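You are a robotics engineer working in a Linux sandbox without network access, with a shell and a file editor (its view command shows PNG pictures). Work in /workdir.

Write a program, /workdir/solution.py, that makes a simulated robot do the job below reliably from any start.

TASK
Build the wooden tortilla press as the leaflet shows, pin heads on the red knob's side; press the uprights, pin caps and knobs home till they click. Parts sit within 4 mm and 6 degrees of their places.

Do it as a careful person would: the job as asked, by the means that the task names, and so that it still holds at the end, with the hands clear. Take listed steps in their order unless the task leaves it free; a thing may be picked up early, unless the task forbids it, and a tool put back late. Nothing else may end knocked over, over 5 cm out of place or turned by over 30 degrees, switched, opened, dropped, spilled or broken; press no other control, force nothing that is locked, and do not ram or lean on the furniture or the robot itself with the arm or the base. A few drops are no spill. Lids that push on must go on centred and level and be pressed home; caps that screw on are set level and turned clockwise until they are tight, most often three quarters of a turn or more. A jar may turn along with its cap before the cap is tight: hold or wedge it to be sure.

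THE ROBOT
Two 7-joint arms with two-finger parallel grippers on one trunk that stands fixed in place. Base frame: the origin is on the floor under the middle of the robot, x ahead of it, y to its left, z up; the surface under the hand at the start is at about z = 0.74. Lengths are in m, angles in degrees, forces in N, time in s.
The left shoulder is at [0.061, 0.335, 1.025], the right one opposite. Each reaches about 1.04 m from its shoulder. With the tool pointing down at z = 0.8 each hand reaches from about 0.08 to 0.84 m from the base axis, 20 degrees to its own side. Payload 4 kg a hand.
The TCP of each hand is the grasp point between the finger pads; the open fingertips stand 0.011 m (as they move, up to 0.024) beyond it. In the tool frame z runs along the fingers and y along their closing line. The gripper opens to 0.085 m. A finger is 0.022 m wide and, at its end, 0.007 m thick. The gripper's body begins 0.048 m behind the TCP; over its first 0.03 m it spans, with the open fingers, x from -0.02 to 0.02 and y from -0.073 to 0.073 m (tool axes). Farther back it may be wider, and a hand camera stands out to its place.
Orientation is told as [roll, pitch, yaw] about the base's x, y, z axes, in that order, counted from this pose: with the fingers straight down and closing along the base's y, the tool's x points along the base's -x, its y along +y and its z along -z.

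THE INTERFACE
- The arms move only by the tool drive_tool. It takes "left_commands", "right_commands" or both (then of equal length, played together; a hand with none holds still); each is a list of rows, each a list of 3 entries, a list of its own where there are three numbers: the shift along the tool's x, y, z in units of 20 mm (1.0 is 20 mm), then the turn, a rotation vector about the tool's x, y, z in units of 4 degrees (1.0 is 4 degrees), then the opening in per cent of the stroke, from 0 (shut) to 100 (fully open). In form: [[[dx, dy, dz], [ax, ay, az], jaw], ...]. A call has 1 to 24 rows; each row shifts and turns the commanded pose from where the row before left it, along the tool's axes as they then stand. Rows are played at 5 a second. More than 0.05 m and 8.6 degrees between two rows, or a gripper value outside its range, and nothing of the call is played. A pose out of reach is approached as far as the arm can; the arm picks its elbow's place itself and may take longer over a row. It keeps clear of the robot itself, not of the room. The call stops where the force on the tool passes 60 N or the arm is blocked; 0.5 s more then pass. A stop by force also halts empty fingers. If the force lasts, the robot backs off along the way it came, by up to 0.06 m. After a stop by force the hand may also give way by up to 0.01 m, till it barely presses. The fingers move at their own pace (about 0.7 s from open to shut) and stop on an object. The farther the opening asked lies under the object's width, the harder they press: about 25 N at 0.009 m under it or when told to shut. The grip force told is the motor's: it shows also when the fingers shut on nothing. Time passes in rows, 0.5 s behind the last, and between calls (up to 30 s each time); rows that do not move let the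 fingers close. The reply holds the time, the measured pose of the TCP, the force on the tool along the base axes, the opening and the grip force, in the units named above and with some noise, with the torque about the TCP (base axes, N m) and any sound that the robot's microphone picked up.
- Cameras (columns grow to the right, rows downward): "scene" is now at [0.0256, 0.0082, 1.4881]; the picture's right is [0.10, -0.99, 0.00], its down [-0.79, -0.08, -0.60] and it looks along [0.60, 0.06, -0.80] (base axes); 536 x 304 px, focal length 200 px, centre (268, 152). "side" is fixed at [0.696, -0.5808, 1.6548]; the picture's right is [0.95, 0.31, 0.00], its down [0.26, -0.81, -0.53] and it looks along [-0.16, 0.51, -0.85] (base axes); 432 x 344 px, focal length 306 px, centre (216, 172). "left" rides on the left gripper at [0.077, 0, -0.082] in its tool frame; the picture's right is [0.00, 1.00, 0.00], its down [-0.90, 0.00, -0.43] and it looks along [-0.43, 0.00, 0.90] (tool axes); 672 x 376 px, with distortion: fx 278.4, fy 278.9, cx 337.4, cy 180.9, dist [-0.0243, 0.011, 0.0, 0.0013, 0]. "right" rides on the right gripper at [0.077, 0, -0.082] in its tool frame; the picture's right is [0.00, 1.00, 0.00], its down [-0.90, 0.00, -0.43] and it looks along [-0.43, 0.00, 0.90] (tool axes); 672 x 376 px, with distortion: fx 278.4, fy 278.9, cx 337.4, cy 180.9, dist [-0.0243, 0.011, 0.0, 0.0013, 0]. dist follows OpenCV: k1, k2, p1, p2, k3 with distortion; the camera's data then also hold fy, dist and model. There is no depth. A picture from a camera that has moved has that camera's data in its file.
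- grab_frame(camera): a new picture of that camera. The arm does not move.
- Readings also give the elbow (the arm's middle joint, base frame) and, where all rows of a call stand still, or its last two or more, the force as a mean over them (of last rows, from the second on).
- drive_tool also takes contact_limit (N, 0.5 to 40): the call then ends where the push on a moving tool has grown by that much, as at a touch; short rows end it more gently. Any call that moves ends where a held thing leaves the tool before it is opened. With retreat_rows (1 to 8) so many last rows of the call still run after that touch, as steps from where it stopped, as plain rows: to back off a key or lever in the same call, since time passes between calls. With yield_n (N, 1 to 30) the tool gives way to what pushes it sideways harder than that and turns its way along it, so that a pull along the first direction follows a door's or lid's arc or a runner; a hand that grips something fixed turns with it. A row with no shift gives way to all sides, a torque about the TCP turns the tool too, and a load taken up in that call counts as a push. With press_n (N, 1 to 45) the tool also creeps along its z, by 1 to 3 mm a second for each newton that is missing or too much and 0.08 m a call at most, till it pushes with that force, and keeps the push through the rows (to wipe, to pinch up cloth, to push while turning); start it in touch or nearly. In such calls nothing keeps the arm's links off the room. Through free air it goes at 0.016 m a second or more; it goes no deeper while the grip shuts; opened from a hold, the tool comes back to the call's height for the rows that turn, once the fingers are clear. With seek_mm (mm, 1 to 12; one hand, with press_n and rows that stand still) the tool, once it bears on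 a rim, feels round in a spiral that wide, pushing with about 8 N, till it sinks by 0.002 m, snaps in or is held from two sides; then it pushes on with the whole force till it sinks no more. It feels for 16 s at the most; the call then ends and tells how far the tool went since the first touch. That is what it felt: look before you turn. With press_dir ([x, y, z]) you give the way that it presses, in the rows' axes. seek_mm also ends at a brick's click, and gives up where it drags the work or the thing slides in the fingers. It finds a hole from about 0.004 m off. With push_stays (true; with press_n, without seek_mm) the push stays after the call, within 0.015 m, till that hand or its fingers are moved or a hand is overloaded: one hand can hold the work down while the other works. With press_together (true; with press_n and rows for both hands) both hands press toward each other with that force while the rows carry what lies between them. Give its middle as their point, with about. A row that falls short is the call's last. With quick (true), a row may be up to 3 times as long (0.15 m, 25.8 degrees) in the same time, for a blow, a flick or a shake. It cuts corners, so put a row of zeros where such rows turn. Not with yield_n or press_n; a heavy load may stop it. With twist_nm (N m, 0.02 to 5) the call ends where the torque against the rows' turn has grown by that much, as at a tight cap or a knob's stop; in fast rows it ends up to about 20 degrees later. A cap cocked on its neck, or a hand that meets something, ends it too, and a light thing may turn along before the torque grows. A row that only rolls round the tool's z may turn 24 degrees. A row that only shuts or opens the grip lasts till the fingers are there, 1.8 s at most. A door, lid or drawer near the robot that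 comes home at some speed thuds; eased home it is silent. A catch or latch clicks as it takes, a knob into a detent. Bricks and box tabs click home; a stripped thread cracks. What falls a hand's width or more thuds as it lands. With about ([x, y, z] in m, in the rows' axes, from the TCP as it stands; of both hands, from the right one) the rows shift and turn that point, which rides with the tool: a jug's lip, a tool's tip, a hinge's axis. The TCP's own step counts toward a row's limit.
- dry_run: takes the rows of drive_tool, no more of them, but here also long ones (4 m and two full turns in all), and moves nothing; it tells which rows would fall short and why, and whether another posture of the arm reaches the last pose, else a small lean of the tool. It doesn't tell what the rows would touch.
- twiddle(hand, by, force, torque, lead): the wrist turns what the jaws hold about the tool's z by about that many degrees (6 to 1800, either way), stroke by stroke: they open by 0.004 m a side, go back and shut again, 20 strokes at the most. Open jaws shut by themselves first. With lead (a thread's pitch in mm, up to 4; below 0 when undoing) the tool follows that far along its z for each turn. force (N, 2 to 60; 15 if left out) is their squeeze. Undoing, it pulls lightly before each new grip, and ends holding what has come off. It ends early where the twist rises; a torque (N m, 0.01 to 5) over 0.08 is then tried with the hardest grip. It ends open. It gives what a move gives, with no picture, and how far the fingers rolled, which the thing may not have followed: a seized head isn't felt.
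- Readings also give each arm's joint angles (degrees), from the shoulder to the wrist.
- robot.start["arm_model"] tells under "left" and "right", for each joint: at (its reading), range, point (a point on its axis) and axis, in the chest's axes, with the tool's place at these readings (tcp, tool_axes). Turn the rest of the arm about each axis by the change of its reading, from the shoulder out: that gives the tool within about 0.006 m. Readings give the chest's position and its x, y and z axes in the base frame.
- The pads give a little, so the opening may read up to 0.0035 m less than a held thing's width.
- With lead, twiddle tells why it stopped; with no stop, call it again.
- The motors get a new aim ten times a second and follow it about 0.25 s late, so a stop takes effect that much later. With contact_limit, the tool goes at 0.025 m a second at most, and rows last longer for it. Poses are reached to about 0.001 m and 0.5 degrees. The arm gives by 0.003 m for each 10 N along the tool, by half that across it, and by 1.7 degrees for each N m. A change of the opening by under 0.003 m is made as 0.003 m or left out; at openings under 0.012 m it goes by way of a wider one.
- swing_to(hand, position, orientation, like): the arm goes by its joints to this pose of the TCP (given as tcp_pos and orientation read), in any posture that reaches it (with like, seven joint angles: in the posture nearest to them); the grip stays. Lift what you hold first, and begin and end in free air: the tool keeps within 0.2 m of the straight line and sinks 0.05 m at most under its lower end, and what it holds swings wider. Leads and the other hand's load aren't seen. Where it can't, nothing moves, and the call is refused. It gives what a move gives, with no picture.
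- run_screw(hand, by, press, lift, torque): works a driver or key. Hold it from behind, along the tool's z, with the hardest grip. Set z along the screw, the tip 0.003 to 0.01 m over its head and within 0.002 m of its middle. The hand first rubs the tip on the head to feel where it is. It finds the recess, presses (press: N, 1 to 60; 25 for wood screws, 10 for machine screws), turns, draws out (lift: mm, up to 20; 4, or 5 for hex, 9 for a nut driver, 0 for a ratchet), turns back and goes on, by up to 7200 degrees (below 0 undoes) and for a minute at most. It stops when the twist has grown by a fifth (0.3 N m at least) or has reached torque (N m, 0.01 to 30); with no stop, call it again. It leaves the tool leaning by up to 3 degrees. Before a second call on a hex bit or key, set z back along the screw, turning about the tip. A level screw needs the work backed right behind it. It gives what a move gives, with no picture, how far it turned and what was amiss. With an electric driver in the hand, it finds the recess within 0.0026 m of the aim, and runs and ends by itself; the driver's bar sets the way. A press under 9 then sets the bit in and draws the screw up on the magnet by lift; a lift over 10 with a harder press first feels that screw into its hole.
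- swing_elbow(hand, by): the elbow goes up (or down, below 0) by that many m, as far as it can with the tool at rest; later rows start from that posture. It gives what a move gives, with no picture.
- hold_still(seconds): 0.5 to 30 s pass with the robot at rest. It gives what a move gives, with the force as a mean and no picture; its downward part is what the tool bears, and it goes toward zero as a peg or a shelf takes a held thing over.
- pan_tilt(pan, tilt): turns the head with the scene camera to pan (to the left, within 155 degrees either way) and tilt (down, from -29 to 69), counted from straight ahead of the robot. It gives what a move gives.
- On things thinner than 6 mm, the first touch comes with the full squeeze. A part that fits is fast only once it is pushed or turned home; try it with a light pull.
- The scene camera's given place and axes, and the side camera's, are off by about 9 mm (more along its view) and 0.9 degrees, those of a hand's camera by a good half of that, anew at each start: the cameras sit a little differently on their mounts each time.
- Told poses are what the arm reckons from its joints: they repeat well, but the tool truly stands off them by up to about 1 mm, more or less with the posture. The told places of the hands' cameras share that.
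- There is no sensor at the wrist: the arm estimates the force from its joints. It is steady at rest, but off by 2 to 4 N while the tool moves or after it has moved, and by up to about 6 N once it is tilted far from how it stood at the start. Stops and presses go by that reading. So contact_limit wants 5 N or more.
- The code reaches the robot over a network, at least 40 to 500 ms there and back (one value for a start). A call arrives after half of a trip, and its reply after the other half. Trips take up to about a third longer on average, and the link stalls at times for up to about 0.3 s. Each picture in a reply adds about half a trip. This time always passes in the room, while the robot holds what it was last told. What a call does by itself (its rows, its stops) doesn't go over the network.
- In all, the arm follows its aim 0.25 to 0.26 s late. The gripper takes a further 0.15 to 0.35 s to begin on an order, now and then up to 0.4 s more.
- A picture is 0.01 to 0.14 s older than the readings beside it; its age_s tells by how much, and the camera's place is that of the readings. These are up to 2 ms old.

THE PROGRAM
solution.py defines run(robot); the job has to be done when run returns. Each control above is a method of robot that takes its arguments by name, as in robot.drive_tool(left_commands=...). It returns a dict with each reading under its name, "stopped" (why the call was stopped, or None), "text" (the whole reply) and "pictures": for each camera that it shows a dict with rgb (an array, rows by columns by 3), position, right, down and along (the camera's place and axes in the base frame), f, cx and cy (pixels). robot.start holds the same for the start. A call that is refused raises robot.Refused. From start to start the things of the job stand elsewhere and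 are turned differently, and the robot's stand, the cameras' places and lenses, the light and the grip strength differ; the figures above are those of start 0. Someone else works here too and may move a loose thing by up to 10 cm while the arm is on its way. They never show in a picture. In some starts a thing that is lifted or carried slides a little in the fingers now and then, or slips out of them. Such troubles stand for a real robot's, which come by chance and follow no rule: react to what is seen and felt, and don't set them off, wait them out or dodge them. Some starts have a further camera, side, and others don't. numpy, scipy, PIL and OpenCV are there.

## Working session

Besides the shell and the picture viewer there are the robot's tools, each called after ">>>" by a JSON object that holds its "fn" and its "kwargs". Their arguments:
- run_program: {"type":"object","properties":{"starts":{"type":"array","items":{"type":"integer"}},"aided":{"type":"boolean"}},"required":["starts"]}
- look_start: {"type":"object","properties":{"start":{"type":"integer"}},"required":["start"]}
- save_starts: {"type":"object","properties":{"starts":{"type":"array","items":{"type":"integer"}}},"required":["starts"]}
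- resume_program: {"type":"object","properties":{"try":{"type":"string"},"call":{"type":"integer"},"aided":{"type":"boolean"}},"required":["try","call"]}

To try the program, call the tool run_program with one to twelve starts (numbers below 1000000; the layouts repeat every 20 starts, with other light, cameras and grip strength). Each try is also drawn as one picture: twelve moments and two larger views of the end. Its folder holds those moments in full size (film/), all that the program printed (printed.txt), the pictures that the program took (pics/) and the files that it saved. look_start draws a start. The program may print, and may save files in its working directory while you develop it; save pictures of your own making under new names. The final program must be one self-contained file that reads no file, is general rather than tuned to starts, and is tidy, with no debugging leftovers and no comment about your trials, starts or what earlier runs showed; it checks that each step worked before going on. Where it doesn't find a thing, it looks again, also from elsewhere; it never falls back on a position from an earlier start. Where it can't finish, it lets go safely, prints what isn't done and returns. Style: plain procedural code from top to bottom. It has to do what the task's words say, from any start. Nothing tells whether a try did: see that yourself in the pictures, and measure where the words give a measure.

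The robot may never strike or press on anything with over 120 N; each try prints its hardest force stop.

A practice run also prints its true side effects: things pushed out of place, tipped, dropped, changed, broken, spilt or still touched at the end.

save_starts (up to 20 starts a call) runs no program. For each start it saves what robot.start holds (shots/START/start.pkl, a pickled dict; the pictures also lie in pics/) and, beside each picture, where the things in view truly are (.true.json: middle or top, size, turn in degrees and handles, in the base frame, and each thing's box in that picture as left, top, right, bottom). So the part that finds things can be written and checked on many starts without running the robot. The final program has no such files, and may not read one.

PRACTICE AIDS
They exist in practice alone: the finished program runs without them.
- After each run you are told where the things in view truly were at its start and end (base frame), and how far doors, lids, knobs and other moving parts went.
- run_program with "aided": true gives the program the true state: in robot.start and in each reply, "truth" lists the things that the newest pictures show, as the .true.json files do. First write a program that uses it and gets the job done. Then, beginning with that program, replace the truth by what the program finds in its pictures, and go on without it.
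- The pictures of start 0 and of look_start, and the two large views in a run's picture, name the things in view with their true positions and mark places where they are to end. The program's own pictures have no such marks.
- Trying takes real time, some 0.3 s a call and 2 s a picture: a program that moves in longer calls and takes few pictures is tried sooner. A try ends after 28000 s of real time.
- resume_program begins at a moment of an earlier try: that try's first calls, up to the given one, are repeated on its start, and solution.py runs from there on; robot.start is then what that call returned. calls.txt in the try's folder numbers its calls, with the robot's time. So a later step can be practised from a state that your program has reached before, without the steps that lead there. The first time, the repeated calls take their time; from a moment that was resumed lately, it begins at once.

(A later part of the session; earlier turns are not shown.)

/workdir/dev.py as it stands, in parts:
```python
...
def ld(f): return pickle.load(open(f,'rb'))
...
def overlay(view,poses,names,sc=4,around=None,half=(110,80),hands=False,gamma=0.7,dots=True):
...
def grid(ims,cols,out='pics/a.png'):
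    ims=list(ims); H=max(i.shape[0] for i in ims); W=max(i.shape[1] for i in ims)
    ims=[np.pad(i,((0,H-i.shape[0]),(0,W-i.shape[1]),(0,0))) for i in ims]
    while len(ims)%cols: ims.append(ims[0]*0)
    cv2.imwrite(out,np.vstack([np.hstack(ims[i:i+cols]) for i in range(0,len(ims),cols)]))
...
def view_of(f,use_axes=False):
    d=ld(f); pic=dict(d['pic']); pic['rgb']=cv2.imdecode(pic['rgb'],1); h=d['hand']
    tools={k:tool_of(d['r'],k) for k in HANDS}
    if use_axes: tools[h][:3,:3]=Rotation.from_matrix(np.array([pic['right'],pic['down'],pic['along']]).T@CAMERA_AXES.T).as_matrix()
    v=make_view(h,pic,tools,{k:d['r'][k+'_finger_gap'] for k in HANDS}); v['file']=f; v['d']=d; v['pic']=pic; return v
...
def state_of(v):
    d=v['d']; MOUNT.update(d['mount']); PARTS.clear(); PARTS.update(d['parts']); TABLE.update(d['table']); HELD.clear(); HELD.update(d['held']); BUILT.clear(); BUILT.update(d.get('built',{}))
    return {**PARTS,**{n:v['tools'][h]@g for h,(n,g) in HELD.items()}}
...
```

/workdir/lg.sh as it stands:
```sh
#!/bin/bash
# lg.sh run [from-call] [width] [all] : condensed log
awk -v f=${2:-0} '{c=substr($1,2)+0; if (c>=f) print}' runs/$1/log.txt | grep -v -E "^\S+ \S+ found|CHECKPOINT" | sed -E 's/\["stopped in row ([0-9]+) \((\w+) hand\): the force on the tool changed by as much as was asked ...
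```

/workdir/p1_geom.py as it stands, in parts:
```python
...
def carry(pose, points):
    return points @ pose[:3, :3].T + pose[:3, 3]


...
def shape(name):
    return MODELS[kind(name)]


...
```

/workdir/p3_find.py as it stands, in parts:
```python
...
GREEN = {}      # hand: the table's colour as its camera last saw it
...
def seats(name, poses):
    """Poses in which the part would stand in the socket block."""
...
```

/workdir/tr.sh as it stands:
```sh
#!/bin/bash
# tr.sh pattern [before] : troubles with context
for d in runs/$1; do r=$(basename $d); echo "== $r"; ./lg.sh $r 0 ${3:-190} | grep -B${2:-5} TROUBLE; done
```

>>> {"fn": "run_program", "kwargs": {"starts": [200,201,202,203,204,205,206,207,208,209,210,211], "aided": true}}

```text
start 200: the program ran to its end; ended at 1884 s after 1020 calls; force stops 0; side effects: none; picture: runs/036_start200/film.png
truly, at the start (base frame, m): tortilla press base middle [0.629, -0.008, 0.756], turned -83.0 degrees; long pin middle [0.556, -0.373, 0.802], turned -78.0 degrees; short pin middle [0.568, -0.429, 0.79], turned -78.0 degrees; press plate middle [0.537, 0.31, 0.769], turned -119.0 degrees; press lever middle [0.529, 0.141, 0.765], turned -92.0 degrees; hinge cheek middle [0.722, -0.244, 0.749], turned -75.0 degrees; hinge cheek middle [0.674, -0.152, 0.749], turned 28.0 degrees; lever post middle [0.701, -0.397, 0.749], turned 95.0 degrees; lever post middle [0.641, -0.413, 0.798], turned -78.0 degrees; pin cap middle [0.544, -0.318, 0.776], turned -78.0 degrees; pin cap middle [0.532, -0.263, 0.776], turned -78.0 degrees; small red knob middle [0.475, -0.306, 0.782], turned -78.0 degrees; large green knob middle [0.497, -0.408, 0.786], turned -78.0 degrees; socket block middle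 [0.555, -0.345, 0.754], turned -78.0 degrees; parts board middle [0.582, 0.278, 0.743], turned -87.0 degrees; leaflet middle [0.925, 0.009, 0.873], turned -96.0 degrees
truly, at the end (base frame, m): tortilla press base middle [0.532, 0.032, 0.756], turned -72.0 degrees; long pin middle [0.637, 0.064, 0.791], turned -162.0 degrees; short pin middle [0.427, -0.003, 0.831], turned 18.0 degrees; press plate middle [0.551, 0.039, 0.795], turned -72.0 degrees; press lever middle [0.541, 0.035, 0.838], turned -72.0 degrees; hinge cheek middle [0.625, 0.099, 0.782], turned 108.0 degrees; hinge cheek middle [0.647, 0.034, 0.782], turned -72.0 degrees; lever post middle [0.42, 0.019, 0.802], turned 108.0 degrees; lever post middle [0.434, -0.023, 0.802], turned -72.0 degrees; pin cap middle [0.62, 0.115, 0.791], turned -162.0 degrees; pin cap middle [0.415, 0.036, 0.832], turned 18.0 degrees; small red knob middle [0.495, -0.04, 0.807], turned -74.0 degrees; large green knob middle [0.645, 0.069, 0.863], turned -90.0 degrees
Trouble: the rows must be a list of 1 to 24 entries
Trouble: the cap 1 isn't where it was
Trouble: the lever isn't fully in its place
The press is built.

start 201: the program ran to its end; ended at 1576 s after 1046 calls; force stops 0; side effects: press palm knob on the floor; picture: runs/036_start201/film.png
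truly, at the start (base frame, m): tortilla press base middle [0.675, 0.103, 0.756], turned 97.0 degrees; long pin middle [0.62, -0.238, 0.802], turned -90.0 degrees; short pin middle [0.62, -0.295, 0.79], turned -90.0 degrees; press plate middle [0.651, 0.424, 0.769], turned 7.0 degrees; press lever middle [0.606, 0.282, 0.765], turned -88.0 degrees; hinge cheek middle [0.718, -0.056, 0.749], turned -165.0 degrees; hinge cheek middle [0.791, -0.179, 0.749], turned 109.0 degrees; lever post middle [0.794, -0.087, 0.749], turned -90.0 degrees; lever post middle [0.753, -0.3, 0.749], turned 94.0 degrees; pin cap middle [0.62, -0.182, 0.776], turned -90.0 degrees; pin cap middle [0.62, -0.125, 0.776], turned -90.0 degrees; small red knob middle [0.555, -0.155, 0.782], turned -90.0 degrees; large green knob middle [0.555, -0.26, 0.786], turned -90.0 degrees; parts board middle [0.603, 0.387, 0.743], turned -88.0 degrees; socket block middle [0.625, -0.21, 0.754], turned -90.0 degrees
truly, at the end (base frame, m): tortilla press base middle [0.598, 0.096, 0.756], turned 99.0 degrees; long pin middle [0.489, 0.079, 0.791], turned 9.0 degrees; short pin middle [0.706, 0.114, 0.832], turned 10.0 degrees; press plate middle [0.577, 0.092, 0.795], turned 99.0 degrees; press lever middle [0.591, 0.086, 0.838], turned 103.0 degrees; hinge cheek middle [0.494, 0.045, 0.782], turned -81.0 degrees; hinge cheek middle [0.484, 0.112, 0.782], turned 99.0 degrees; lever post middle [0.703, 0.135, 0.802], turned 99.0 degrees; lever post middle [0.71, 0.091, 0.802], turned -81.0 degrees; pin cap middle [0.714, 0.073, 0.832], turned -171.0 degrees; pin cap middle [0.497, 0.027, 0.791], turned -171.0 degrees; small red knob middle [0.646, 0.161, 0.807], turned -82.0 degrees; large green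 knob middle [0.032, 1.551, 0.018], turned 118.0 degrees
Trouble: the cheek 2 didn't slide as it should
Trouble: the green knob doesn't go into its place
Trouble: the green knob isn't where it was
Trouble: the base isn't where it was
Trouble: no green knob is found
Not done: green knob

start 202: the program ran to its end; ended at 1104 s after 809 calls; force stops 0; side effects: none; picture: runs/036_start202/film.png
truly, at the start (base frame, m): tortilla press base middle [0.661, -0.069, 0.756], turned -94.0 degrees; long pin middle [0.62, -0.388, 0.802], turned -90.0 degrees; short pin middle [0.62, -0.445, 0.79], turned -90.0 degrees; press plate middle [0.601, 0.267, 0.769], turned -85.0 degrees; press lever middle [0.636, 0.094, 0.764], turned -90.0 degrees; hinge cheek middle [0.773, -0.288, 0.749], turned 143.0 degrees; hinge cheek middle [0.708, -0.219, 0.749], turned 130.0 degrees; lever post middle [0.752, -0.349, 0.749], turned -89.0 degrees; lever post middle [0.778, -0.46, 0.749], turned 40.0 degrees; pin cap middle [0.62, -0.332, 0.776], turned -90.0 degrees; pin cap middle [0.62, -0.275, 0.776], turned -90.0 degrees; small red knob middle [0.555, -0.305, 0.782], turned -90.0 degrees; large green knob middle [0.555, -0.41, 0.786], turned -90.0 degrees; socket block middle [0.625, -0.36, 0.754], turned -90.0 degrees; parts board middle [0.604, 0.232, 0.743], turned -85.0 degrees
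truly, at the end (base frame, m): tortilla press base middle [0.603, -0.066, 0.756], turned -93.0 degrees; long pin middle [0.713, -0.074, 0.792], turned 176.0 degrees; short pin middle [0.494, -0.062, 0.831], turned -3.0 degrees; press plate middle [0.624, -0.065, 0.795], turned -94.0 degrees; press lever middle [0.613, -0.067, 0.838], turned -93.0 degrees; hinge cheek middle [0.711, -0.106, 0.782], turned -93.0 degrees; hinge cheek middle [0.715, -0.038, 0.782], turned -93.0 degrees; lever post middle [0.492, -0.082, 0.802], turned -93.0 degrees; lever post middle [0.495, -0.038, 0.802], turned 87.0 degrees; pin cap middle [0.496, -0.021, 0.831], turned -3.0 degrees; pin cap middle [0.717, -0.02, 0.792], turned 176.0 degrees; small red knob middle [0.542, -0.118, 0.807], turned -78.0 degrees; large green knob middle [0.722, -0.073, 0.863], turned -93.0 degrees
The press is built.

start 203: the program ran to its end; ended at 1431 s after 826 calls; force stops 0; side effects: none; picture: runs/036_start203/film.png
truly, at the start (base frame, m): tortilla press base middle [0.5, -0.058, 0.756], turned 81.0 degrees; long pin middle [0.461, -0.332, 0.802], turned -91.0 degrees; short pin middle [0.46, -0.389, 0.79], turned -91.0 degrees; press plate middle [0.459, 0.315, 0.769], turned -84.0 degrees; press lever middle [0.473, 0.176, 0.765], turned -84.0 degrees; hinge cheek middle [0.602, -0.279, 0.768], turned 60.0 degrees; hinge cheek middle [0.6, -0.235, 0.749], turned 103.0 degrees; lever post middle [0.601, -0.334, 0.749], turned -72.0 degrees; lever post middle [0.535, -0.39, 0.798], turned -91.0 degrees; pin cap middle [0.461, -0.276, 0.776], turned -91.0 degrees; pin cap middle [0.462, -0.219, 0.776], turned -91.0 degrees; small red knob middle [0.397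, -0.249, 0.782], turned -91.0 degrees; large green knob middle [0.396, -0.354, 0.786], turned -91.0 degrees; socket block middle [0.466, -0.304, 0.754], turned -91.0 degrees; parts board middle [0.462, 0.28, 0.743], turned -84.0 degrees
truly, at the end (base frame, m): tortilla press base middle [0.501, -0.059, 0.756], turned 81.0 degrees; long pin middle [0.393, -0.039, 0.791], turned -9.0 degrees; short pin middle [0.61, -0.074, 0.832], turned -9.0 degrees; press plate middle [0.481, -0.056, 0.795], turned 81.0 degrees; press lever middle [0.491, -0.059, 0.838], turned 82.0 degrees; hinge cheek middle [0.398, -0.007, 0.782], turned 81.0 degrees; hinge cheek middle [0.387, -0.074, 0.782], turned 81.0 degrees; lever post middle [0.606, -0.098, 0.802], turned -99.0 degrees; lever post middle [0.613, -0.055, 0.802], turned -99.0 degrees; pin cap middle [0.384, -0.092, 0.791], turned -9.0 degrees; pin cap middle [0.603, -0.115, 0.831], turned -9.0 degrees; small red knob middle [0.568, -0.012, 0.807], turned -66.0 degrees; large green knob middle [0.383, -0.043, 0.863], turned -144.0 degrees; mill spindle middle [0.595, 0.548, 0.838], turned -90.0 degrees; socket block middle [0.466, -0.304, 0.754], turned -91.0 degrees; spindle block middle [0.595, 0.57, 0.758], turned -90.0 degrees
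Trouble: the cap 1 isn't where it was
The press is built.

start 204: the program ran to its end; ended at 1050 s after 739 calls; force stops 0; side effects: none; picture: runs/036_start204/film.png
truly, at the start (base frame, m): tortilla press base middle [0.603, 0.024, 0.756], turned -113.0 degrees; long pin middle [0.57, -0.288, 0.802], turned -90.0 degrees; short pin middle [0.57, -0.345, 0.79], turned -90.0 degrees; press plate middle [0.589, 0.361, 0.769], turned -82.0 degrees; press lever middle [0.575, 0.221, 0.765], turned -89.0 degrees; hinge cheek middle [0.73, -0.145, 0.749], turned 113.0 degrees; hinge cheek middle [0.645, -0.232, 0.778], turned -90.0 degrees; lever post middle [0.706, -0.289, 0.788], turned -36.0 degrees; lever post middle [0.723, -0.361, 0.749], turned -74.0 degrees; pin cap middle [0.57, -0.232, 0.776], turned -90.0 degrees; pin cap middle [0.57, -0.175, 0.776], turned -90.0 degrees; small red knob middle [0.505, -0.205, 0.782], turned -90.0 degrees; large green knob middle [0.505, -0.31, 0.786], turned -90.0 degrees; socket block middle [0.575, -0.26, 0.754], turned -90.0 degrees; parts board middle [0.574, 0.326, 0.743], turned -89.0 degrees
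truly, at the end (base frame, m): tortilla press base middle [0.555, 0.025, 0.756], turned -113.0 degrees; long pin middle [0.656, -0.019, 0.792], turned 157.0 degrees; short pin middle [0.453, 0.065, 0.832], turned 158.0 degrees; press plate middle [0.575, 0.018, 0.795], turned -113.0 degrees; press lever middle [0.564, 0.022, 0.838], turned -112.0 degrees; hinge cheek middle [0.643, -0.049, 0.782], turned -113.0 degrees; hinge cheek middle [0.67, 0.014, 0.782], turned -113.0 degrees; lever post middle [0.462, 0.088, 0.802], turned 68.0 degrees; lever post middle [0.445, 0.047, 0.802], turned -113.0 degrees; pin cap middle [0.469, 0.104, 0.831], turned -22.0 degrees; pin cap middle [0.677, 0.03, 0.792], turned -22.0 degrees; small red knob middle [0.48, -0.005, 0.807], turned -83.0 degrees; large green knob middle [0.665, -0.019, 0.863], turned -81.0 degrees
The press is built.

start 205: the program ran to its end; ended at 1026 s after 707 calls; force stops 0; side effects: none; picture: runs/036_start205/film.png
truly, at the start (base frame, m): tortilla press base middle [0.521, -0.005, 0.756], turned -96.0 degrees; long pin middle [0.475, -0.293, 0.802], turned -92.0 degrees; short pin middle [0.473, -0.35, 0.79], turned -92.0 degrees; press plate middle [0.465, 0.342, 0.769], turned -83.0 degrees; press lever middle [0.518, 0.161, 0.763], turned -95.0 degrees; hinge cheek middle [0.62, -0.163, 0.749], turned 22.0 degrees; hinge cheek middle [0.643, -0.219, 0.758], turned -91.0 degrees; lever post middle [0.615, -0.341, 0.749], turned -117.0 degrees; lever post middle [0.548, -0.352, 0.798], turned -92.0 degrees; pin cap middle [0.476, -0.237, 0.776], turned -92.0 degrees; pin cap middle [0.478, -0.18, 0.776], turned -92.0 degrees; small red knob middle [0.412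, -0.208, 0.782], turned -92.0 degrees; large green knob middle [0.409, -0.313, 0.786], turned -92.0 degrees; socket block middle [0.481, -0.265, 0.754], turned -92.0 degrees; parts board middle [0.469, 0.307, 0.743], turned -83.0 degrees; leaflet middle [0.829, 0.061, 0.873], turned -98.0 degrees
truly, at the end (base frame, m): tortilla press base middle [0.524, -0.005, 0.756], turned -96.0 degrees; long pin middle [0.633, -0.017, 0.791], turned 174.0 degrees; short pin middle [0.414, 0.005, 0.831], turned -6.0 degrees; press plate middle [0.544, -0.007, 0.795], turned -96.0 degrees; press lever middle [0.533, -0.008, 0.838], turned -97.0 degrees; hinge cheek middle [0.629, -0.05, 0.782], turned -96.0 degrees; hinge cheek middle [0.637, 0.017, 0.782], turned -96.0 degrees; lever post middle [0.412, -0.014, 0.802], turned -96.0 degrees; lever post middle [0.417, 0.029, 0.802], turned -96.0 degrees; pin cap middle [0.419, 0.046, 0.832], turned -7.0 degrees; pin cap middle [0.639, 0.036, 0.791], turned 174.0 degrees; small red knob middle [0.46, -0.056, 0.807], turned -99.0 degrees; large green knob middle [0.641, -0.021, 0.863], turned -98.0 degrees; mill spindle middle [0.595, 0.598, 0.838], turned -90.0 degrees; spindle block middle [0.595, 0.62, 0.758], turned -90.0 degrees; parts board middle [0.469, 0.307, 0.743], turned -83.0 degrees
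The press is built.

start 206: the program ran to its end; ended at 1712 s after 1039 calls; force stops 0; side effects: none; picture: runs/036_start206/film.png
truly, at the start (base frame, m): tortilla press base middle [0.661, 0.07, 0.756], turned 5.0 degrees; long pin middle [0.62, -0.238, 0.802], turned -90.0 degrees; short pin middle [0.62, -0.295, 0.79], turned -90.0 degrees; press plate middle [0.543, 0.41, 0.769], turned -83.0 degrees; press lever middle [0.624, 0.265, 0.765], turned -90.0 degrees; hinge cheek middle [0.779, -0.113, 0.749], turned 32.0 degrees; hinge cheek middle [0.781, -0.177, 0.749], turned -156.0 degrees; lever post middle [0.763, -0.273, 0.749], turned 107.0 degrees; lever post middle [0.695, -0.295, 0.798], turned -90.0 degrees; pin cap middle [0.62, -0.182, 0.776], turned -90.0 degrees; pin cap middle [0.62, -0.125, 0.776], turned -90.0 degrees; small red knob middle [0.555, -0.155, 0.782], turned -90.0 degrees; large green knob middle [0.555, -0.26, 0.786], turned -90.0 degrees; socket block middle [0.625, -0.21, 0.754], turned -90.0 degrees; parts board middle [0.625, 0.37, 0.743], turned -90.0 degrees
truly, at the end (base frame, m): tortilla press base middle [0.6, 0.07, 0.756], turned 6.0 degrees; long pin middle [0.589, 0.18, 0.792], turned -84.0 degrees; short pin middle [0.612, -0.039, 0.831], turned -85.0 degrees; press plate middle [0.597, 0.091, 0.795], turned 6.0 degrees; press lever middle [0.598, 0.079, 0.838], turned 6.0 degrees; hinge cheek middle [0.622, 0.183, 0.782], turned -174.0 degrees; hinge cheek middle [0.555, 0.176, 0.782], turned -174.0 degrees; lever post middle [0.589, -0.041, 0.802], turned -174.0 degrees; lever post middle [0.633, -0.037, 0.802], turned 6.0 degrees; pin cap middle [0.57, -0.043, 0.832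], turned -84.0 degrees; pin cap middle [0.536, 0.175, 0.792], turned 97.0 degrees; small red knob middle [0.663, 0.019, 0.807], turned -69.0 degrees; large green knob middle [0.587, 0.188, 0.863], turned -22.0 degrees
Trouble: the short pin has slipped out of the fingers
Trouble: no short pin is found
Trouble: the short pin isn't where it was
The press is built.

start 207: the program ran to its end; ended at 1124 s after 773 calls; force stops 0; side effects: none; picture: runs/036_start207/film.png
truly, at the start (base frame, m): tortilla press base middle [0.482, 0.013, 0.756], turned -94.0 degrees; long pin middle [0.47, -0.288, 0.802], turned -90.0 degrees; short pin middle [0.47, -0.345, 0.79], turned -90.0 degrees; press plate middle [0.45, 0.342, 0.769], turned -90.0 degrees; press lever middle [0.449, 0.202, 0.765], turned -90.0 degrees; hinge cheek middle [0.613, -0.133, 0.749], turned -172.0 degrees; hinge cheek middle [0.629, -0.207, 0.749], turned -154.0 degrees; lever post middle [0.545, -0.288, 0.798], turned -90.0 degrees; lever post middle [0.6, -0.347, 0.749], turned -83.0 degrees; pin cap middle [0.47, -0.232, 0.776], turned -90.0 degrees; pin cap middle [0.47, -0.175, 0.776], turned -90.0 degrees; small red knob middle [0.405, -0.205, 0.782], turned -90.0 degrees; large green knob middle [0.405, -0.31, 0.786], turned -90.0 degrees; socket block middle [0.475, -0.26, 0.754], turned -90.0 degrees; parts board middle [0.45, 0.307, 0.743], turned -90.0 degrees
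truly, at the end (base frame, m): tortilla press base middle [0.483, 0.014, 0.756], turned -94.0 degrees; long pin middle [0.593, 0.005, 0.791], turned 176.0 degrees; short pin middle [0.373, 0.021, 0.832], turned -8.0 degrees; press plate middle [0.504, 0.014, 0.795], turned -94.0 degrees; press lever middle [0.493, 0.014, 0.838], turned -94.0 degrees; hinge cheek middle [0.59, -0.028, 0.782], turned -94.0 degrees; hinge cheek middle [0.595, 0.04, 0.782], turned 85.0 degrees; lever post middle [0.375, 0.045, 0.802], turned -94.0 degrees; lever post middle [0.372, 0.001, 0.802], turned -95.0 degrees; pin cap middle [0.376, 0.062, 0.831], turned -4.0 degrees; pin cap middle [0.597, 0.059, 0.791], turned 176.0 degrees; small red knob middle [0.421, -0.038, 0.807], turned -109.0 degrees; large green knob middle [0.601, 0.006, 0.863], turned -109.0 degrees; mill spindle middle [0.595, 0.598, 0.838], turned -90.0 degrees; crank washer middle [0.595, 0.648, 0.778], turned -90.0 degrees; parts board middle [0.45, 0.307, 0.743], turned -90.0 degrees
The press is built.

start 208: the program ran to its end; ended at 1043 s after 714 calls; force stops 0; side effects: none; picture: runs/036_start208/film.png
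truly, at the start (base frame, m): tortilla press base middle [0.504, 0.044, 0.756], turned 98.0 degrees; long pin middle [0.516, -0.245, 0.802], turned -94.0 degrees; short pin middle [0.512, -0.302, 0.79], turned -94.0 degrees; press plate middle [0.541, 0.413, 0.769], turned -99.0 degrees; press lever middle [0.492, 0.271, 0.765], turned -88.0 degrees; hinge cheek middle [0.649, -0.209, 0.749], turned -94.0 degrees; hinge cheek middle [0.691, -0.161, 0.749], turned 161.0 degrees; lever post middle [0.69, -0.266, 0.749], turned -171.0 degrees; lever post middle [0.587, -0.308, 0.798], turned -94.0 degrees; pin cap middle [0.52, -0.19, 0.776], turned -94.0 degrees; pin cap middle [0.524, -0.133, 0.776], turned -94.0 degrees; small red knob middle [0.457, -0.158, 0.782], turned -94.0 degrees; large green knob middle [0.45, -0.263, 0.786], turned -94.0 degrees; socket block middle [0.523, -0.218, 0.754], turned -94.0 degrees; parts board middle [0.535, 0.379, 0.743], turned -99.0 degrees
truly, at the end (base frame, m): tortilla press base middle [0.506, 0.042, 0.756], turned 98.0 degrees; long pin middle [0.397, 0.028, 0.791], turned -172.0 degrees; short pin middle [0.615, 0.06, 0.831], turned 8.0 degrees; press plate middle [0.486, 0.039, 0.795], turned 98.0 degrees; press lever middle [0.498, 0.041, 0.838], turned 99.0 degrees; hinge cheek middle [0.392, 0.06, 0.782], turned -82.0 degrees; hinge cheek middle [0.402, -0.007, 0.782], turned -82.0 degrees; lever post middle [0.612, 0.079, 0.802], turned 98.0 degrees; lever post middle [0.618, 0.036, 0.802], turned -82.0 degrees; pin cap middle [0.404, -0.025, 0.791], turned 8.0 degrees; pin cap middle [0.621, 0.019, 0.832], turned -172.0 degrees; small red knob middle [0.555, 0.107, 0.807], turned -86.0 degrees; large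 green knob middle [0.39, 0.025, 0.863], turned -131.0 degrees
The press is built.

start 209: the program ran to its end; ended at 1074 s after 767 calls; force stops 0; side effects: none; picture: runs/036_start209/film.png
truly, at the start (base frame, m): tortilla press base middle [0.441, 0.138, 0.756], turned -78.0 degrees; long pin middle [0.422, -0.202, 0.802], turned -93.0 degrees; short pin middle [0.419, -0.259, 0.79], turned -93.0 degrees; press plate middle [0.385, 0.443, 0.769], turned -89.0 degrees; press lever middle [0.419, 0.334, 0.765], turned -89.0 degrees; hinge cheek middle [0.561, -0.152, 0.749], turned -97.0 degrees; hinge cheek middle [0.554, -0.214, 0.749], turned 71.0 degrees; lever post middle [0.509, -0.021, 0.749], turned -4.0 degrees; lever post middle [0.494, -0.263, 0.798], turned -93.0 degrees; pin cap middle [0.425, -0.146, 0.776], turned -93.0 degrees; pin cap middle [0.428, -0.089, 0.776], turned -93.0 degrees; small red knob middle [0.362, -0.116, 0.782], turned -93.0 degrees; large green knob middle [0.356, -0.221, 0.786], turned -93.0 degrees; socket block middle [0.429, -0.175, 0.754], turned -93.0 degrees; parts board middle [0.418, 0.439, 0.743], turned -89.0 degrees; leaflet middle [0.741, 0.211, 0.873], turned -88.0 degrees
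truly, at the end (base frame, m): tortilla press base middle [0.442, 0.14, 0.756], turned -78.0 degrees; long pin middle [0.55, 0.161, 0.792], turned 12.0 degrees; short pin middle [0.335, 0.116, 0.832], turned -168.0 degrees; press plate middle [0.462, 0.147, 0.795], turned -79.0 degrees; press lever middle [0.451, 0.143, 0.838], turned -78.0 degrees; hinge cheek middle [0.556, 0.13, 0.782], turned -78.0 degrees; hinge cheek middle [0.542, 0.196, 0.782], turned 102.0 degrees; lever post middle [0.329, 0.139, 0.802], turned 102.0 degrees; lever post middle [0.338, 0.096, 0.802], turned -78.0 degrees; pin cap middle [0.326, 0.156, 0.831], turned -168.0 degrees; pin cap middle [0.539, 0.214, 0.792], turned -168.0 degrees; small red knob middle [0.396, 0.075, 0.807], turned -67.0 degrees; large green knob middle [0.558, 0.166, 0.863], turned -141.0 degrees; parts board middle [0.418, 0.439, 0.743], turned -89.0 degrees; mill spindle middle [0.545, 0.698, 0.838], turned -90.0 degrees; crank washer middle [0.545, 0.748, 0.778], turned -90.0 degrees
The press is built.

start 210: the program ran to its end; ended at 1484 s after 940 calls; force stops 0; side effects: none; picture: runs/036_start210/film.png
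truly, at the start (base frame, m): tortilla press base middle [0.535, 0.02, 0.756], turned -90.0 degrees; long pin middle [0.52, -0.288, 0.802], turned -90.0 degrees; short pin middle [0.52, -0.345, 0.79], turned -90.0 degrees; press plate middle [0.442, 0.362, 0.769], turned 55.0 degrees; press lever middle [0.496, 0.164, 0.762], turned -80.0 degrees; hinge cheek middle [0.646, -0.104, 0.749], turned 160.0 degrees; hinge cheek middle [0.694, -0.232, 0.749], turned -128.0 degrees; lever post middle [0.661, -0.317, 0.749], turned 93.0 degrees; lever post middle [0.595, -0.345, 0.798], turned -90.0 degrees; pin cap middle [0.52, -0.232, 0.776], turned -90.0 degrees; pin cap middle [0.52, -0.175, 0.776], turned -90.0 degrees; small red knob middle [0.455, -0.205, 0.782], turned -90.0 degrees; large green knob middle [0.455, -0.31, 0.786], turned -90.0 degrees; socket block middle [0.525, -0.26, 0.754], turned -90.0 degrees; parts board middle [0.523, 0.334, 0.743], turned -91.0 degrees
truly, at the end (base frame, m): tortilla press base middle [0.531, 0.076, 0.756], turned -74.0 degrees; long pin middle [0.638, 0.104, 0.791], turned 16.0 degrees; short pin middle [0.425, 0.045, 0.832], turned -165.0 degrees; press plate middle [0.551, 0.082, 0.795], turned -74.0 degrees; press lever middle [0.539, 0.078, 0.838], turned -74.0 degrees; hinge cheek middle [0.646, 0.073, 0.782], turned -74.0 degrees; hinge cheek middle [0.628, 0.139, 0.782], turned 105.0 degrees; lever post middle [0.431, 0.025, 0.802], turned -74.0 degrees; lever post middle [0.419, 0.067, 0.802], turned -74.0 degrees; pin cap middle [0.414, 0.085, 0.832], turned -164.0 degrees; pin cap middle [0.623, 0.156, 0.792], turned -164.0 degrees; small red knob middle [0.491, 0.005, 0.807], turned -105.0 degrees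; large green knob middle [0.644, 0.108, 0.863], turned -119.0 degrees; mill spindle middle [0.645, 0.598, 0.838], turned -90.0 degrees
Trouble: the long pin doesn't go into its place
Trouble: the lever can't be grasped
Trouble: the lever didn't slide as it should
The press is built.

start 211: the program ran to its end; ended at 1204 s after 678 calls; force stops 0; side effects: none; picture: runs/036_start211/film.png
truly, at the start (base frame, m): tortilla press base middle [0.427, 0.109, 0.756], turned -91.0 degrees; long pin middle [0.42, -0.238, 0.802], turned -90.0 degrees; short pin middle [0.42, -0.295, 0.79], turned -90.0 degrees; press plate middle [0.43, 0.402, 0.769], turned -95.0 degrees; press lever middle [0.375, 0.296, 0.765], turned -90.0 degrees; hinge cheek middle [0.495, -0.125, 0.778], turned -90.0 degrees; hinge cheek middle [0.52, -0.06, 0.749], turned -163.0 degrees; lever post middle [0.565, -0.112, 0.749], turned -71.0 degrees; lever post middle [0.575, -0.299, 0.749], turned 33.0 degrees; pin cap middle [0.42, -0.182, 0.776], turned -90.0 degrees; pin cap middle [0.42, -0.125, 0.776], turned -90.0 degrees; small red knob middle [0.355, -0.155, 0.782], turned -90.0 degrees; large green knob middle [0.355, -0.26, 0.786], turned -90.0 degrees; socket block middle [0.425, -0.21, 0.754], turned -90.0 degrees; parts board middle [0.427, 0.367, 0.743], turned -95.0 degrees; leaflet middle [0.784, 0.09, 0.873], turned -98.0 degrees
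truly, at the end (base frame, m): tortilla press base middle [0.427, 0.109, 0.756], turned -91.0 degrees; long pin middle [0.416, -0.236, 0.802], turned -98.0 degrees; short pin middle [0.42, -0.295, 0.79], turned -90.0 degrees; press plate middle [0.448, 0.109, 0.795], turned -91.0 degrees; press lever middle [0.375, 0.296, 0.765], turned -90.0 degrees; hinge cheek middle [0.538, 0.14, 0.782], turned -91.0 degrees; hinge cheek middle [0.536, 0.072, 0.782], turned -91.0 degrees; lever post middle [0.565, -0.112, 0.749], turned -71.0 degrees; lever post middle [0.575, -0.299, 0.749], turned 33.0 degrees; pin cap middle [0.42, -0.182, 0.776], turned -90.0 degrees; pin cap middle [0.42, -0.125, 0.776], turned -90.0 degrees; small red knob middle [0.355, -0.155, 0.782], turned -90.0 degrees; large green knob middle [0.355, -0.26, 0.786], turned -90.0 degrees; mill spindle middle [0.545, 0.648, 0.838], turned -90.0 degrees; parts board middle [0.427, 0.367, 0.743], turned -95.0 degrees; spindle block middle [0.545, 0.67, 0.758], turned -90.0 degrees
Trouble: the long pin has slipped out of the fingers
Trouble: no long pin is found
Trouble: no long pin is found
Trouble: no long pin is found
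Not done: long pin, cap, red knob, post, post, lever, short pin, cap, green knob
```

```bash
cd /workdir; ./tr.sh 036_start211 14 200;  ./tr.sh 036_start200 8 200
```

```text
== 036_start211
[169 338s/72] pressed home [-0.9 0.1 -1.7] [1.9 0. ] [-2.7 -7.9 36.3]
[174 345s/73] sits cheek 2 [0.2 0.1 0.5] [0. -0.] cheek 2 err [0.2 0.6 0.7] tilt 0/0
[174 345s/73] STEP 2 plate
[174 345s/73] take plate left cost 0.4534 lean 0 0 open 0.038 False
[192 374s/74] bring plate 0.1284 0.032 0
[196 379s/74] grip plate 0.5806 [-0.4 0.2 0.4] [-0. 0.4 -0.1]
[205 401s/78] grip across plate 0.5683 [-0.1 0.2 -1.2] [0.3 0.2 0. ] 32
[217 420s/79] felt [-0.3 -0.5 -0.5] [0.2 0. 0. ] [-0.5 3. -4.1]
[219 421s/79] base check 0.672
[224 428s/80] confirm plate 0.5419 [0.4 0.1]
[224 428s/80] sits plate [-0.1 0.4 -0. ] [-0.1 0. -0. ] plate err [-0.1 -0.6 0.2] tilt 0/0
[224 428s/80] STEP 3 long pin
[224 428s/81] take long pin right cost 1.5421 lean 52 52 open 0.036 False
[239 457s/81] {} ['stopped in row 3 (right hand): the held thing left the tool; the commanded pose is now the measured one']
[241 458s/81] TROUBLE the long pin has slipped out of the fingers 
[291 538s/88] confirm plate 0.5605 [0.4 0.2]
[308 563s/92] make out long pin [0.3944 0.2633 0.758 ] [0.26 0.26 0.25 0.25 0.24 0.24]
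[314 574s/92] dry run failed left [0.2603 0.2807 0.8155]
[328 598s/96] make out long pin [0.2654 0.3931 0.752 ] [0.07 0.05 0.05 0.05 0.04 0.03]
[349 634s/100] make out long pin [0.3947 -0.2777 0.78 ] [0.28 0.1 0.05 0.04 0.01 0. ]
[367 663s/103] make out long pin [0.39 -0.22 0.78] [0.3 0.12 0.08 0.05 0.01 0.01]
[384 690s/107] make out long pin [0.4199 -0.2378 0.8245] [0.33 0.25 0.16 0.05 0.04 0.03]
[384 690s/107] STEP 2 plate
[384 690s/107] STEP 3 long pin
[384 690s/107] TROUBLE no long pin is found 
[434 773s/113] confirm plate 0.562 [0.2 0. ]
[455 811s/118] make out long pin [0.4179 -0.234 0.8243] [0.32 0.26 0.16 0.04 0.03 0.02]
[474 840s/121] make out long pin [0.3907 0.2644 0.758 ] [0.44 0.34 0.33 0.31 0.3 0.29]
[491 864s/124] make out long pin [0.6928 0.585 0.752 ] [0.37 0.34 0.31 0.3 0.28 0.26]
[493 868s/125] dry run failed left [0.1936 0.0189 0.8594]
[496 876s/125] dry run failed left [0.1936 0.0189 0.8594]
[515 915s/128] make out long pin [0.29 0.06 0.7837] [0.29 0.11 0.09 0.07 0.06 0.05]
[533 945s/132] make out long pin [0.5269 0.585 0.752 ] [0.4 0.37 0.36 0.34 0.3 0.25]
[533 945s/132] STEP 2 plate
[533 945s/132] STEP 3 long pin
[533 945s/132] TROUBLE no long pin is found 
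[582 1025s/139] confirm plate 0.5736 [0.1 0.1]
[600 1060s/143] make out long pin [0.393 0.2632 0.758 ] [0.31 0.28 0.27 0.27 0.25 0.25]
[619 1094s/147] make out long pin [0.2546 0.4126 0.752 ] [0.08 0.08 0.07 0.05 0.05 0.05]
[636 1119s/150] make out long pin [0.765 0.5759 0.752 ] [0.19 0.17 0.16 0.15 0.13 0.1 ]
[655 1155s/154] make out long pin [0.295 0.085 0.7836] [0.2 0.17 0.15 0.14 0.14 0.13]
[674 1188s/158] make out long pin [0.4199 -0.2378 0.8245] [0.37 0.25 0.14 0.1 0.09 0.06]
[674 1188s/158] STEP 2 plate
[674 1188s/158] STEP 3 long pin
[674 1188s/158] TROUBLE no long pin is found 
== 036_start200
[331 646s/76] squeeze 14 (([0.1, 11.4, 6.1]), ([0.9, -6.9, 0. ]), ([0.6649, 0.0814, 0.8143])) (([-3.4, -15.4, 4.1]), ([-0.9, 6.9, -0. ]), ([0.6707, -0.079 , 0.8018]))
[332 648s/76] squeeze 22 (([-3.8, 20.8, 8.8]), ([3.2, -16.4, 1.9]), ([0.6683, 0.0789, 0.8166])) (([-0.3, -19.8, 2.3]), ([-3.4, 13.6, 0.8]), ([0.6697, -0.0746, 0.802 ]))
[333 651s/76] squeeze 29 (([-3.4, 23.8, 4.3]), ([4. , -24.5, 5.2]), ([0.669 , 0.0731, 0.8166])) (([-2. , -28. , 3.3]), ([-4.8, 21.4, 0.7]), ([0.6701, -0.0747, 0.8021]))
[334 654s/76] squeeze 36 (([-3. , 28.6, 8.2]), ([5.4, -34.7, 6.2]), ([0.6722, 0.0654, 0.8207])) (([-0.5, -35.2, 3. ]), ([-7.5, 28.7, 1.1]), ([0.6702, -0.0739, 0.8023]))
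[335 656s/76] squeeze 42 (([-6.6, 36.3, 11.3]), ([7.5, -45.4, 9.1]), ([0.6731, 0.0621, 0.8236])) (([-0.9, -41.1, 5.8]), ([-9.8, 35.3, 1.3]), ([0.6703, -0.0737, 0.8025]))
[336 659s/76] squeeze 46 (([0.1, -7.7, 1.5]), ([7.9, -54.3, 13.6]), ([0.6671, 0.0163, 0.8286])) (([-4.4, 6. , 1.1]), ([-12.6, 41. , 3. ]), ([0.649 , -0.0264, 0.8057]))
[337 664s/76] squeeze 46 (([-3.7, 16.1, 2.8]), ([11.7, -85.2, 13.2]), ([0.6762, 0.006 , 0.8237])) (([2.2, -18.6, 0.8]), ([-17.1, 70.2, 2.3]), ([0.6589, -0.0187, 0.8028]))
[338 664s/76] REFUSED the rows must be a list of 1 to 24 entries
[338 664s/76] TROUBLE the rows must be a list of 1 to 24 entries Traceback (most recent call last):
--
Refused: the rows must be a list of 1 to 24 entries

[357 695s/78] confirm base 0.1979 [0.9 0.8]
[357 695s/84] STEP 3 long pin
[363 711s/84] grip cap 1 0.0 [-0.3 -0.1 -0.2] [0. 0.2 -0. ]
[368 719s/85] confirm cap 1 0.006 [1. 0.]
[368 719s/85] TROUBLE the cap 1 isn't where it was 
--
[706 1342s/133] STEP 8 lever
[706 1342s/134] take lever left cost 2.9553 lean 15 15 open 0.032 False
[726 1382s/134] bring lever 0.1068 0.032 15
[730 1388s/135] grip lever 0.5869 [0. -0.1 -0.2] [-0. 0.3 0. ]
[738 1400s/136] grip lever 0.5701 [0.1 0. -0.5] [0. -0.1 0. ]
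[740 1406s/137] felt [-0.6 0.8 0.2] [0.5 0.1 -0.1] [-2.9 -0.5 1.7]
[742 1408s/137] base check 0.7329
[747 1416s/138] sits lever [0.2 2. 0.1] [0.5 0.1 0.1] lever err [-0.1 0.2 1.3] tilt 0/0
[747 1416s/138] TROUBLE the lever isn't fully in its place 
```

```bash
cd /workdir; ./lg.sh 036_start201 0 200 | sed -n '/STEP 8/,$p' | head -120;  ./tr.sh 036_start201 6 200 | head -12
```

```text
[621 931s/111] STEP 8 lever
[621 931s/112] take lever left cost 0.3557 lean 0 1 open 0.038 False
[638 958s/113] bring lever 0.2689 0.032 0
[654 980s/113] felt [-0.8 -0.2 0.8] [-0.2 -0.1 -0.2] [-0.1 -0.9 3.2]
[656 981s/114] base check 0.4869
[661 987s/114] sits lever [-0.2 -0.2 0.2] [-0.1 0. 0. ] lever err [0.9 -0. 0.2] tilt 0/0
[661 987s/114] STEP 9 short pin
[661 987s/115] take short pin left cost 1.1477 lean 30 30 open 0.036 False
[673 1004s/116] bring short pin 1.0881 0.03 60
[678 1012s/116] grip short pin 0.586 [-0.3 -0. 0.2] [-0. 0.3 -0. ]
[690 1029s/117] felt [-0.2 0.6 11. ] [0.2 -0.2] [0.4 2.4 -0.3]
[692 1029s/118] base check 0.5955
[698 1037s/118] confirm base 0.599 [0.8 0.1]
[698 1037s/118] sits short pin [0.9 0. 9.8] [0.2 -0.2] short pin err [0.2 -1.2 0.5] tilt 90/90
[700 1039s/119] poke short pin left 60 1.0095
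[709 1050s/119] pushed [0. 0. 0.3] [0. 0.] [-0.6 2.7 0.9]
[714 1054s/120] confirm short pin 0.587 [0.5 0. ]
[714 1054s/120] sits short pin [0.4 -0.1 0.1] [0. -0.] short pin err [0.8 0.5 0.9] tilt 90/90
[714 1054s/120] STEP 10 cap
[714 1054s/121] take cap 2 right cost 2.6805 lean 45 45 open 0.036 False
[721 1068s/121] confirm cap 2 0.5079 [0.1 0. ]
[732 1082s/121] grip cap 2 0.5391 [-0.3 0.2 -0. ] [0. -0.1 0. ]
[732 1082s/122] bring cap 2 1.0285 0.03 47
[736 1088s/122] grip cap 2 0.5921 [-0.3 0.1 0.1] [0. 0.5 0. ]
[738 1094s/123] poke short pin left 45 1.1837
[747 1104s/124] pushed [0. 0. -0.7] [0. -0.] [-0.9 0.3 -0.8]
[749 1105s/124] grip cap 2 0.5675 [-0.1 0.1 0. ] [0. -0.1 0. ]
[761 1120s/125] felt [-0.2 0.1 0.5] [0.2 -0.1] [-0.7 -2. -0.8]
[763 1121s/126] base check 0.6303
[764 1124s/126] squeeze 14 (([-3.9, 9.6, 0. ]), ([0.8, -7. , -0. ]), ([0.6984, 0.1859, 0.8417])) (([-0.6, -9.4, -0.4]), ([-0.8, 7. , 0. ]), ([0.7099, 0.0572, 0.8425]))
[765 1126s/126] {} ['heard: snap']
[765 1126s/126] squeeze 22 (([-4.8, 15.7, 0.9]), ([0.5, -13.7, 0. ]), ([0.6984, 0.1855, 0.842 ])) (([-2. , -17.7, 0.4]), ([-2.1, 14.2, 0.2]), ([0.7099, 0.0583, 0.8424]))
[774 1137s/126] sits cap 2 [-0.9 0.5 0.2] [0.5 0. ] cap 2 err [-0.4 1.5 0.5] tilt 89/90
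[774 1137s/126] STEP 11 green knob
[774 1137s/127] take green knob left cost 0.2105 lean 38 38 open 0.056 False
[791 1164s/128] bring green knob 0.1533 0.05 37
[795 1169s/128] grip green knob 0.1778 [0.2 0. 0.2] [-0. -0. 0.]
[801 1176s/129] grip green knob 0.1945 [0. -0.1 0.1] [0. -0. -0.]
[803 1179s/130] {'contact_limit': 7} [touch 3]
[803 1179s/130] felt [-0.5 -0.1 13.1] [0.5 -0.3] [0.1 1.9 3.6]
[813 1194s/132] across green knob [56. 122. 198. 246.] [1.2 0.1 -3.1] [-0.1 -10. 0. ] [2.1 0.7] 123
[813 1194s/132] now [-2. 2.4 21.7] [7.4 -7.4] lever err [0.7 -0.5 0.1] tilt 0/0 green knob err [-2.3 -1. 2.2] tilt 10/19
[817 1200s/132] {'contact_limit': 7} [touch 2]
[817 1200s/132] felt [0.4 0.3 16. ] [-0.1 0.4] [1.8 0.9 2. ]
[818 1203s/132] pressed [-0.2 0.6 15.9] [0.2 -0.1] [-0.6 2.2 10.1]
[822 1207s/132] {'contact_limit': 7} [touch 3]
[822 1207s/132] felt [-1.1 1.3 14.7] [-0. -0.1] [-0.6 1.2 1.6]
[823 1210s/132] pressed [-1.5 0.8 13.5] [0.1 -0. ] [-2.2 0.6 9.5]
[827 1214s/132] {'contact_limit': 7} [touch 2]
[827 1214s/132] felt [1.4 -1.8 13.7] [-0.2 0. ] [-1.5 1.4 1.7]
[828 1217s/132] pressed [1. -1.7 13.3] [-0. 0.] [-3.3 2.4 9.6]
[832 1221s/132] {'contact_limit': 7} [touch 3]
[832 1221s/132] felt [0.9 1.2 13.5] [-0. 0.] [0. 1. 2.3]
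[833 1224s/132] pressed [0.5 1.3 13.2] [0.1 -0. ] [-1.9 1.2 10.1]
[837 1228s/132] {'contact_limit': 7} [touch 3]
[837 1228s/132] felt [-1.2 -1. 13.6] [-0.1 0.2] [2. 0.8 1.8]
[838 1231s/132] pressed [-1.4 -0.9 13.3] [0.1 0.2] [0.4 0. 8.7]
[842 1235s/132] {'contact_limit': 7} [touch 3]
[842 1235s/132] felt [-2.1 1.4 13.5] [0.1 0.3] [0. 1.7 0.5]
[843 1238s/132] pressed [-2.9 1.6 13.1] [-0.1 0.1] [-2.7 3.6 9.8]
[847 1242s/132] {'contact_limit': 7} [touch 3]
[847 1242s/132] felt [2.4 -2.4 13.1] [0. -0.2] [-0.5 1.7 2. ]
[848 1245s/132] pressed [1.9 -2.2 12.7] [0.2 -0.3] [-2.3 2.7 8.9]
[852 1250s/132] {'contact_limit': 7} [touch 3]
[852 1250s/132] felt [-0.2 -0.7 13.1] [-0. 0.] [0.7 1.6 3.6]
[853 1258s/132] {'press_n': 10, 'seek_mm': 4} ['the left tool went since the first touch: [-0.0017, -0.0043, -0.0105]', 'stopped in row 8 (left hand): it sank and bears again, or is held from two side
[853 1258s/132] pressed [-4.7 1.8 2.4] [0.9 0.1] [-0.3 2.2 3.3]
[855 1258s/133] base check 0.4904
[859 1263s/133] TROUBLE the green knob doesn't go into its place 
[874 1281s/135] confirm lever 0.2263 [2. 0.8]
[874 1281s/135] confirm plate 0.4357 [0.6 0. ]
[880 1293s/136] grip green knob 0.0847 [-0.1 0.1 -0.1] [0. 0.1 -0. ]
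[885 1299s/137] confirm green knob 0.0239 [0.2 0.1]
[885 1299s/137] TROUBLE the green knob isn't where it was 
[914 1333s/163] confirm lever 0.3106 [2.3 0.5]
[914 1333s/164] confirm plate 0.5804 [0.6 0.1]
[932 1383s/168] make out green knob [0.5748 -0.1323 0.78 ] [0.69 0.69 0.69 0.68 0.67 0.65]
[932 1383s/168] hunted green knob 0.6924 green knob err [0.2 0.6 0.5] tilt 64/66
[932 1383s/168] STEP 11 green knob
[932 1383s/169] take green knob right cost 0.2499 lean 30 35 open 0.056 False
[948 1406s/170] bring green knob 0.1376 0.05 30
[960 1420s/171] confirm lever 0.4855 [1. 0.2]
[964 1426s/171] felt [0.8 0.5 1.2] [0.2 -0.1] [-1.6 -0.2 4.3]
[966 1426s/171] base check 0.6371
[967 1429s/171] pressed home [5.1 0.4 -42.1] [-0. 0.6] [-2.1 4.9 9.7]
[970 1435s/172] {} ['heard: thud, thud, thud, thud']
[972 1436s/172] confirm base 0.2179 [2.7 1.3]
[972 1436s/172] TROUBLE the base isn't where it was 
[1003 1474s/176] confirm base 0.3269 [3. 0.5]
[1003 1474s/196] confirm lever 0.2877 [1.9 0.1]
[1003 1474s/197] confirm plate 0.5119 [0.8 0.3]
[1023 1526s/200] confirm base 0.5842 [1. 0.1]
[1023 1526s/200] confirm green knob 0.0 [0.9 0. ]
[1044 1569s/204] make out green knob [0.4822 0.0763 0.8629] [0. 0. 0. 0. 0. 0.]
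[1044 1569s/204] STEP 11 green knob
[1044 1569s/204] TROUBLE no green knob is found 
== 036_start201
[147 247s/58] pressed home [-0.2 0. -1.3] [-0.3 0. ] [-3.5 6.3 35.4]
[152 253s/58] sits cheek 1 [0.1 0. -0.5] [-0. 0.] cheek 1 err [-0.4 0.2 -0.8] tilt 0/0
[152 253s/58] STEP 1 cheek
[152 253s/59] drag cheek 2 [-0.0125 -0.0217 0. ]
[154 258s/59] poke cheek 2 left 45 0.4268
[166 273s/60] confirm cheek 2 0.0 [0.5 0.1]
[166 273s/60] TROUBLE the cheek 2 didn't slide as it should 
--
[848 1245s/132] pressed [1.9 -2.2 12.7] [0.2 -0.3] [-2.3 2.7 8.9]
[852 1250s/132] {'contact_limit': 7} [touch 3]
[852 1250s/132] felt [-0.2 -0.7 13.1] [-0. 0.] [0.7 1.6 3.6]
```

```bash
cd /workdir; cat > q.py <<'E'
from dev import *
import dev
def dbg(*a): print(*a)
dev.dbg=dbg
def near_at(run,c,n=4):
    fs=sorted(glob.glob('runs/%s/v*.pkl'%run)); cs=[ld(f)['call'] for f in fs]
    k=max(i for i,x in enumerate(cs) if x<=c)
    return [view_of(f,True) for f in fs[k-n+1:k+1]]
run='036_start211'
GREEN.update(ld(sorted(glob.glob('runs/%s/ck*.pkl'%run))[0])['GREEN'])
ims=[]
for c in (384,674):
    near=near_at(run,c); W=state_of(near[-1])
    print([t for t in near[0]['d']['r']['truth'] if t['name']=='long pin'])
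    P=seats('long pin',W)
    print([carry(p,shape('long pin')['middle']) for p in P])
    p=min(P,key=lambda p:abs(p[1,3]+0.238))
    ims+=[overlay(v,{**W,'long pin':p},['long pin'],sc=3,around=carry(p,shape('long pin')['middle']),half=(55,70)) for v in near]
grid(ims,4)
E
python3 q.py; grep -n "long pin\|PIN_" p1_geom.py
```

```text
[{'name': 'long pin', 'centre': [0.416, -0.236, 0.802], 'size': [0.022, 0.022, 0.113], 'yaw': -98.0, 'tilt': 173, 'foot_top_z': [0.745, 0.86]}]
[array([ 0.4198, -0.2379,  0.8025]), array([ 0.4199, -0.2949,  0.8025])]
[{'name': 'long pin', 'centre': [0.416, -0.236, 0.802], 'size': [0.022, 0.022, 0.113], 'yaw': -98.0, 'tilt': 173, 'foot_top_z': [0.745, 0.86]}]
[array([ 0.42  , -0.2375,  0.8025]), array([ 0.4201, -0.2945,  0.8025])]
159:PIN_HEAD = 0.014
160:PIN_SHAFT = {"long pin": 0.099, "short pin": 0.075}
179:    return stud("steel", PIN_HEAD, [lathe((0.005, 0.001), (0.005, step + 0.001), (0.004, step)),
202:    "long pin": pin(PIN_SHAFT["long pin"]),
203:    "short pin": pin(PIN_SHAFT["short pin"]),
```

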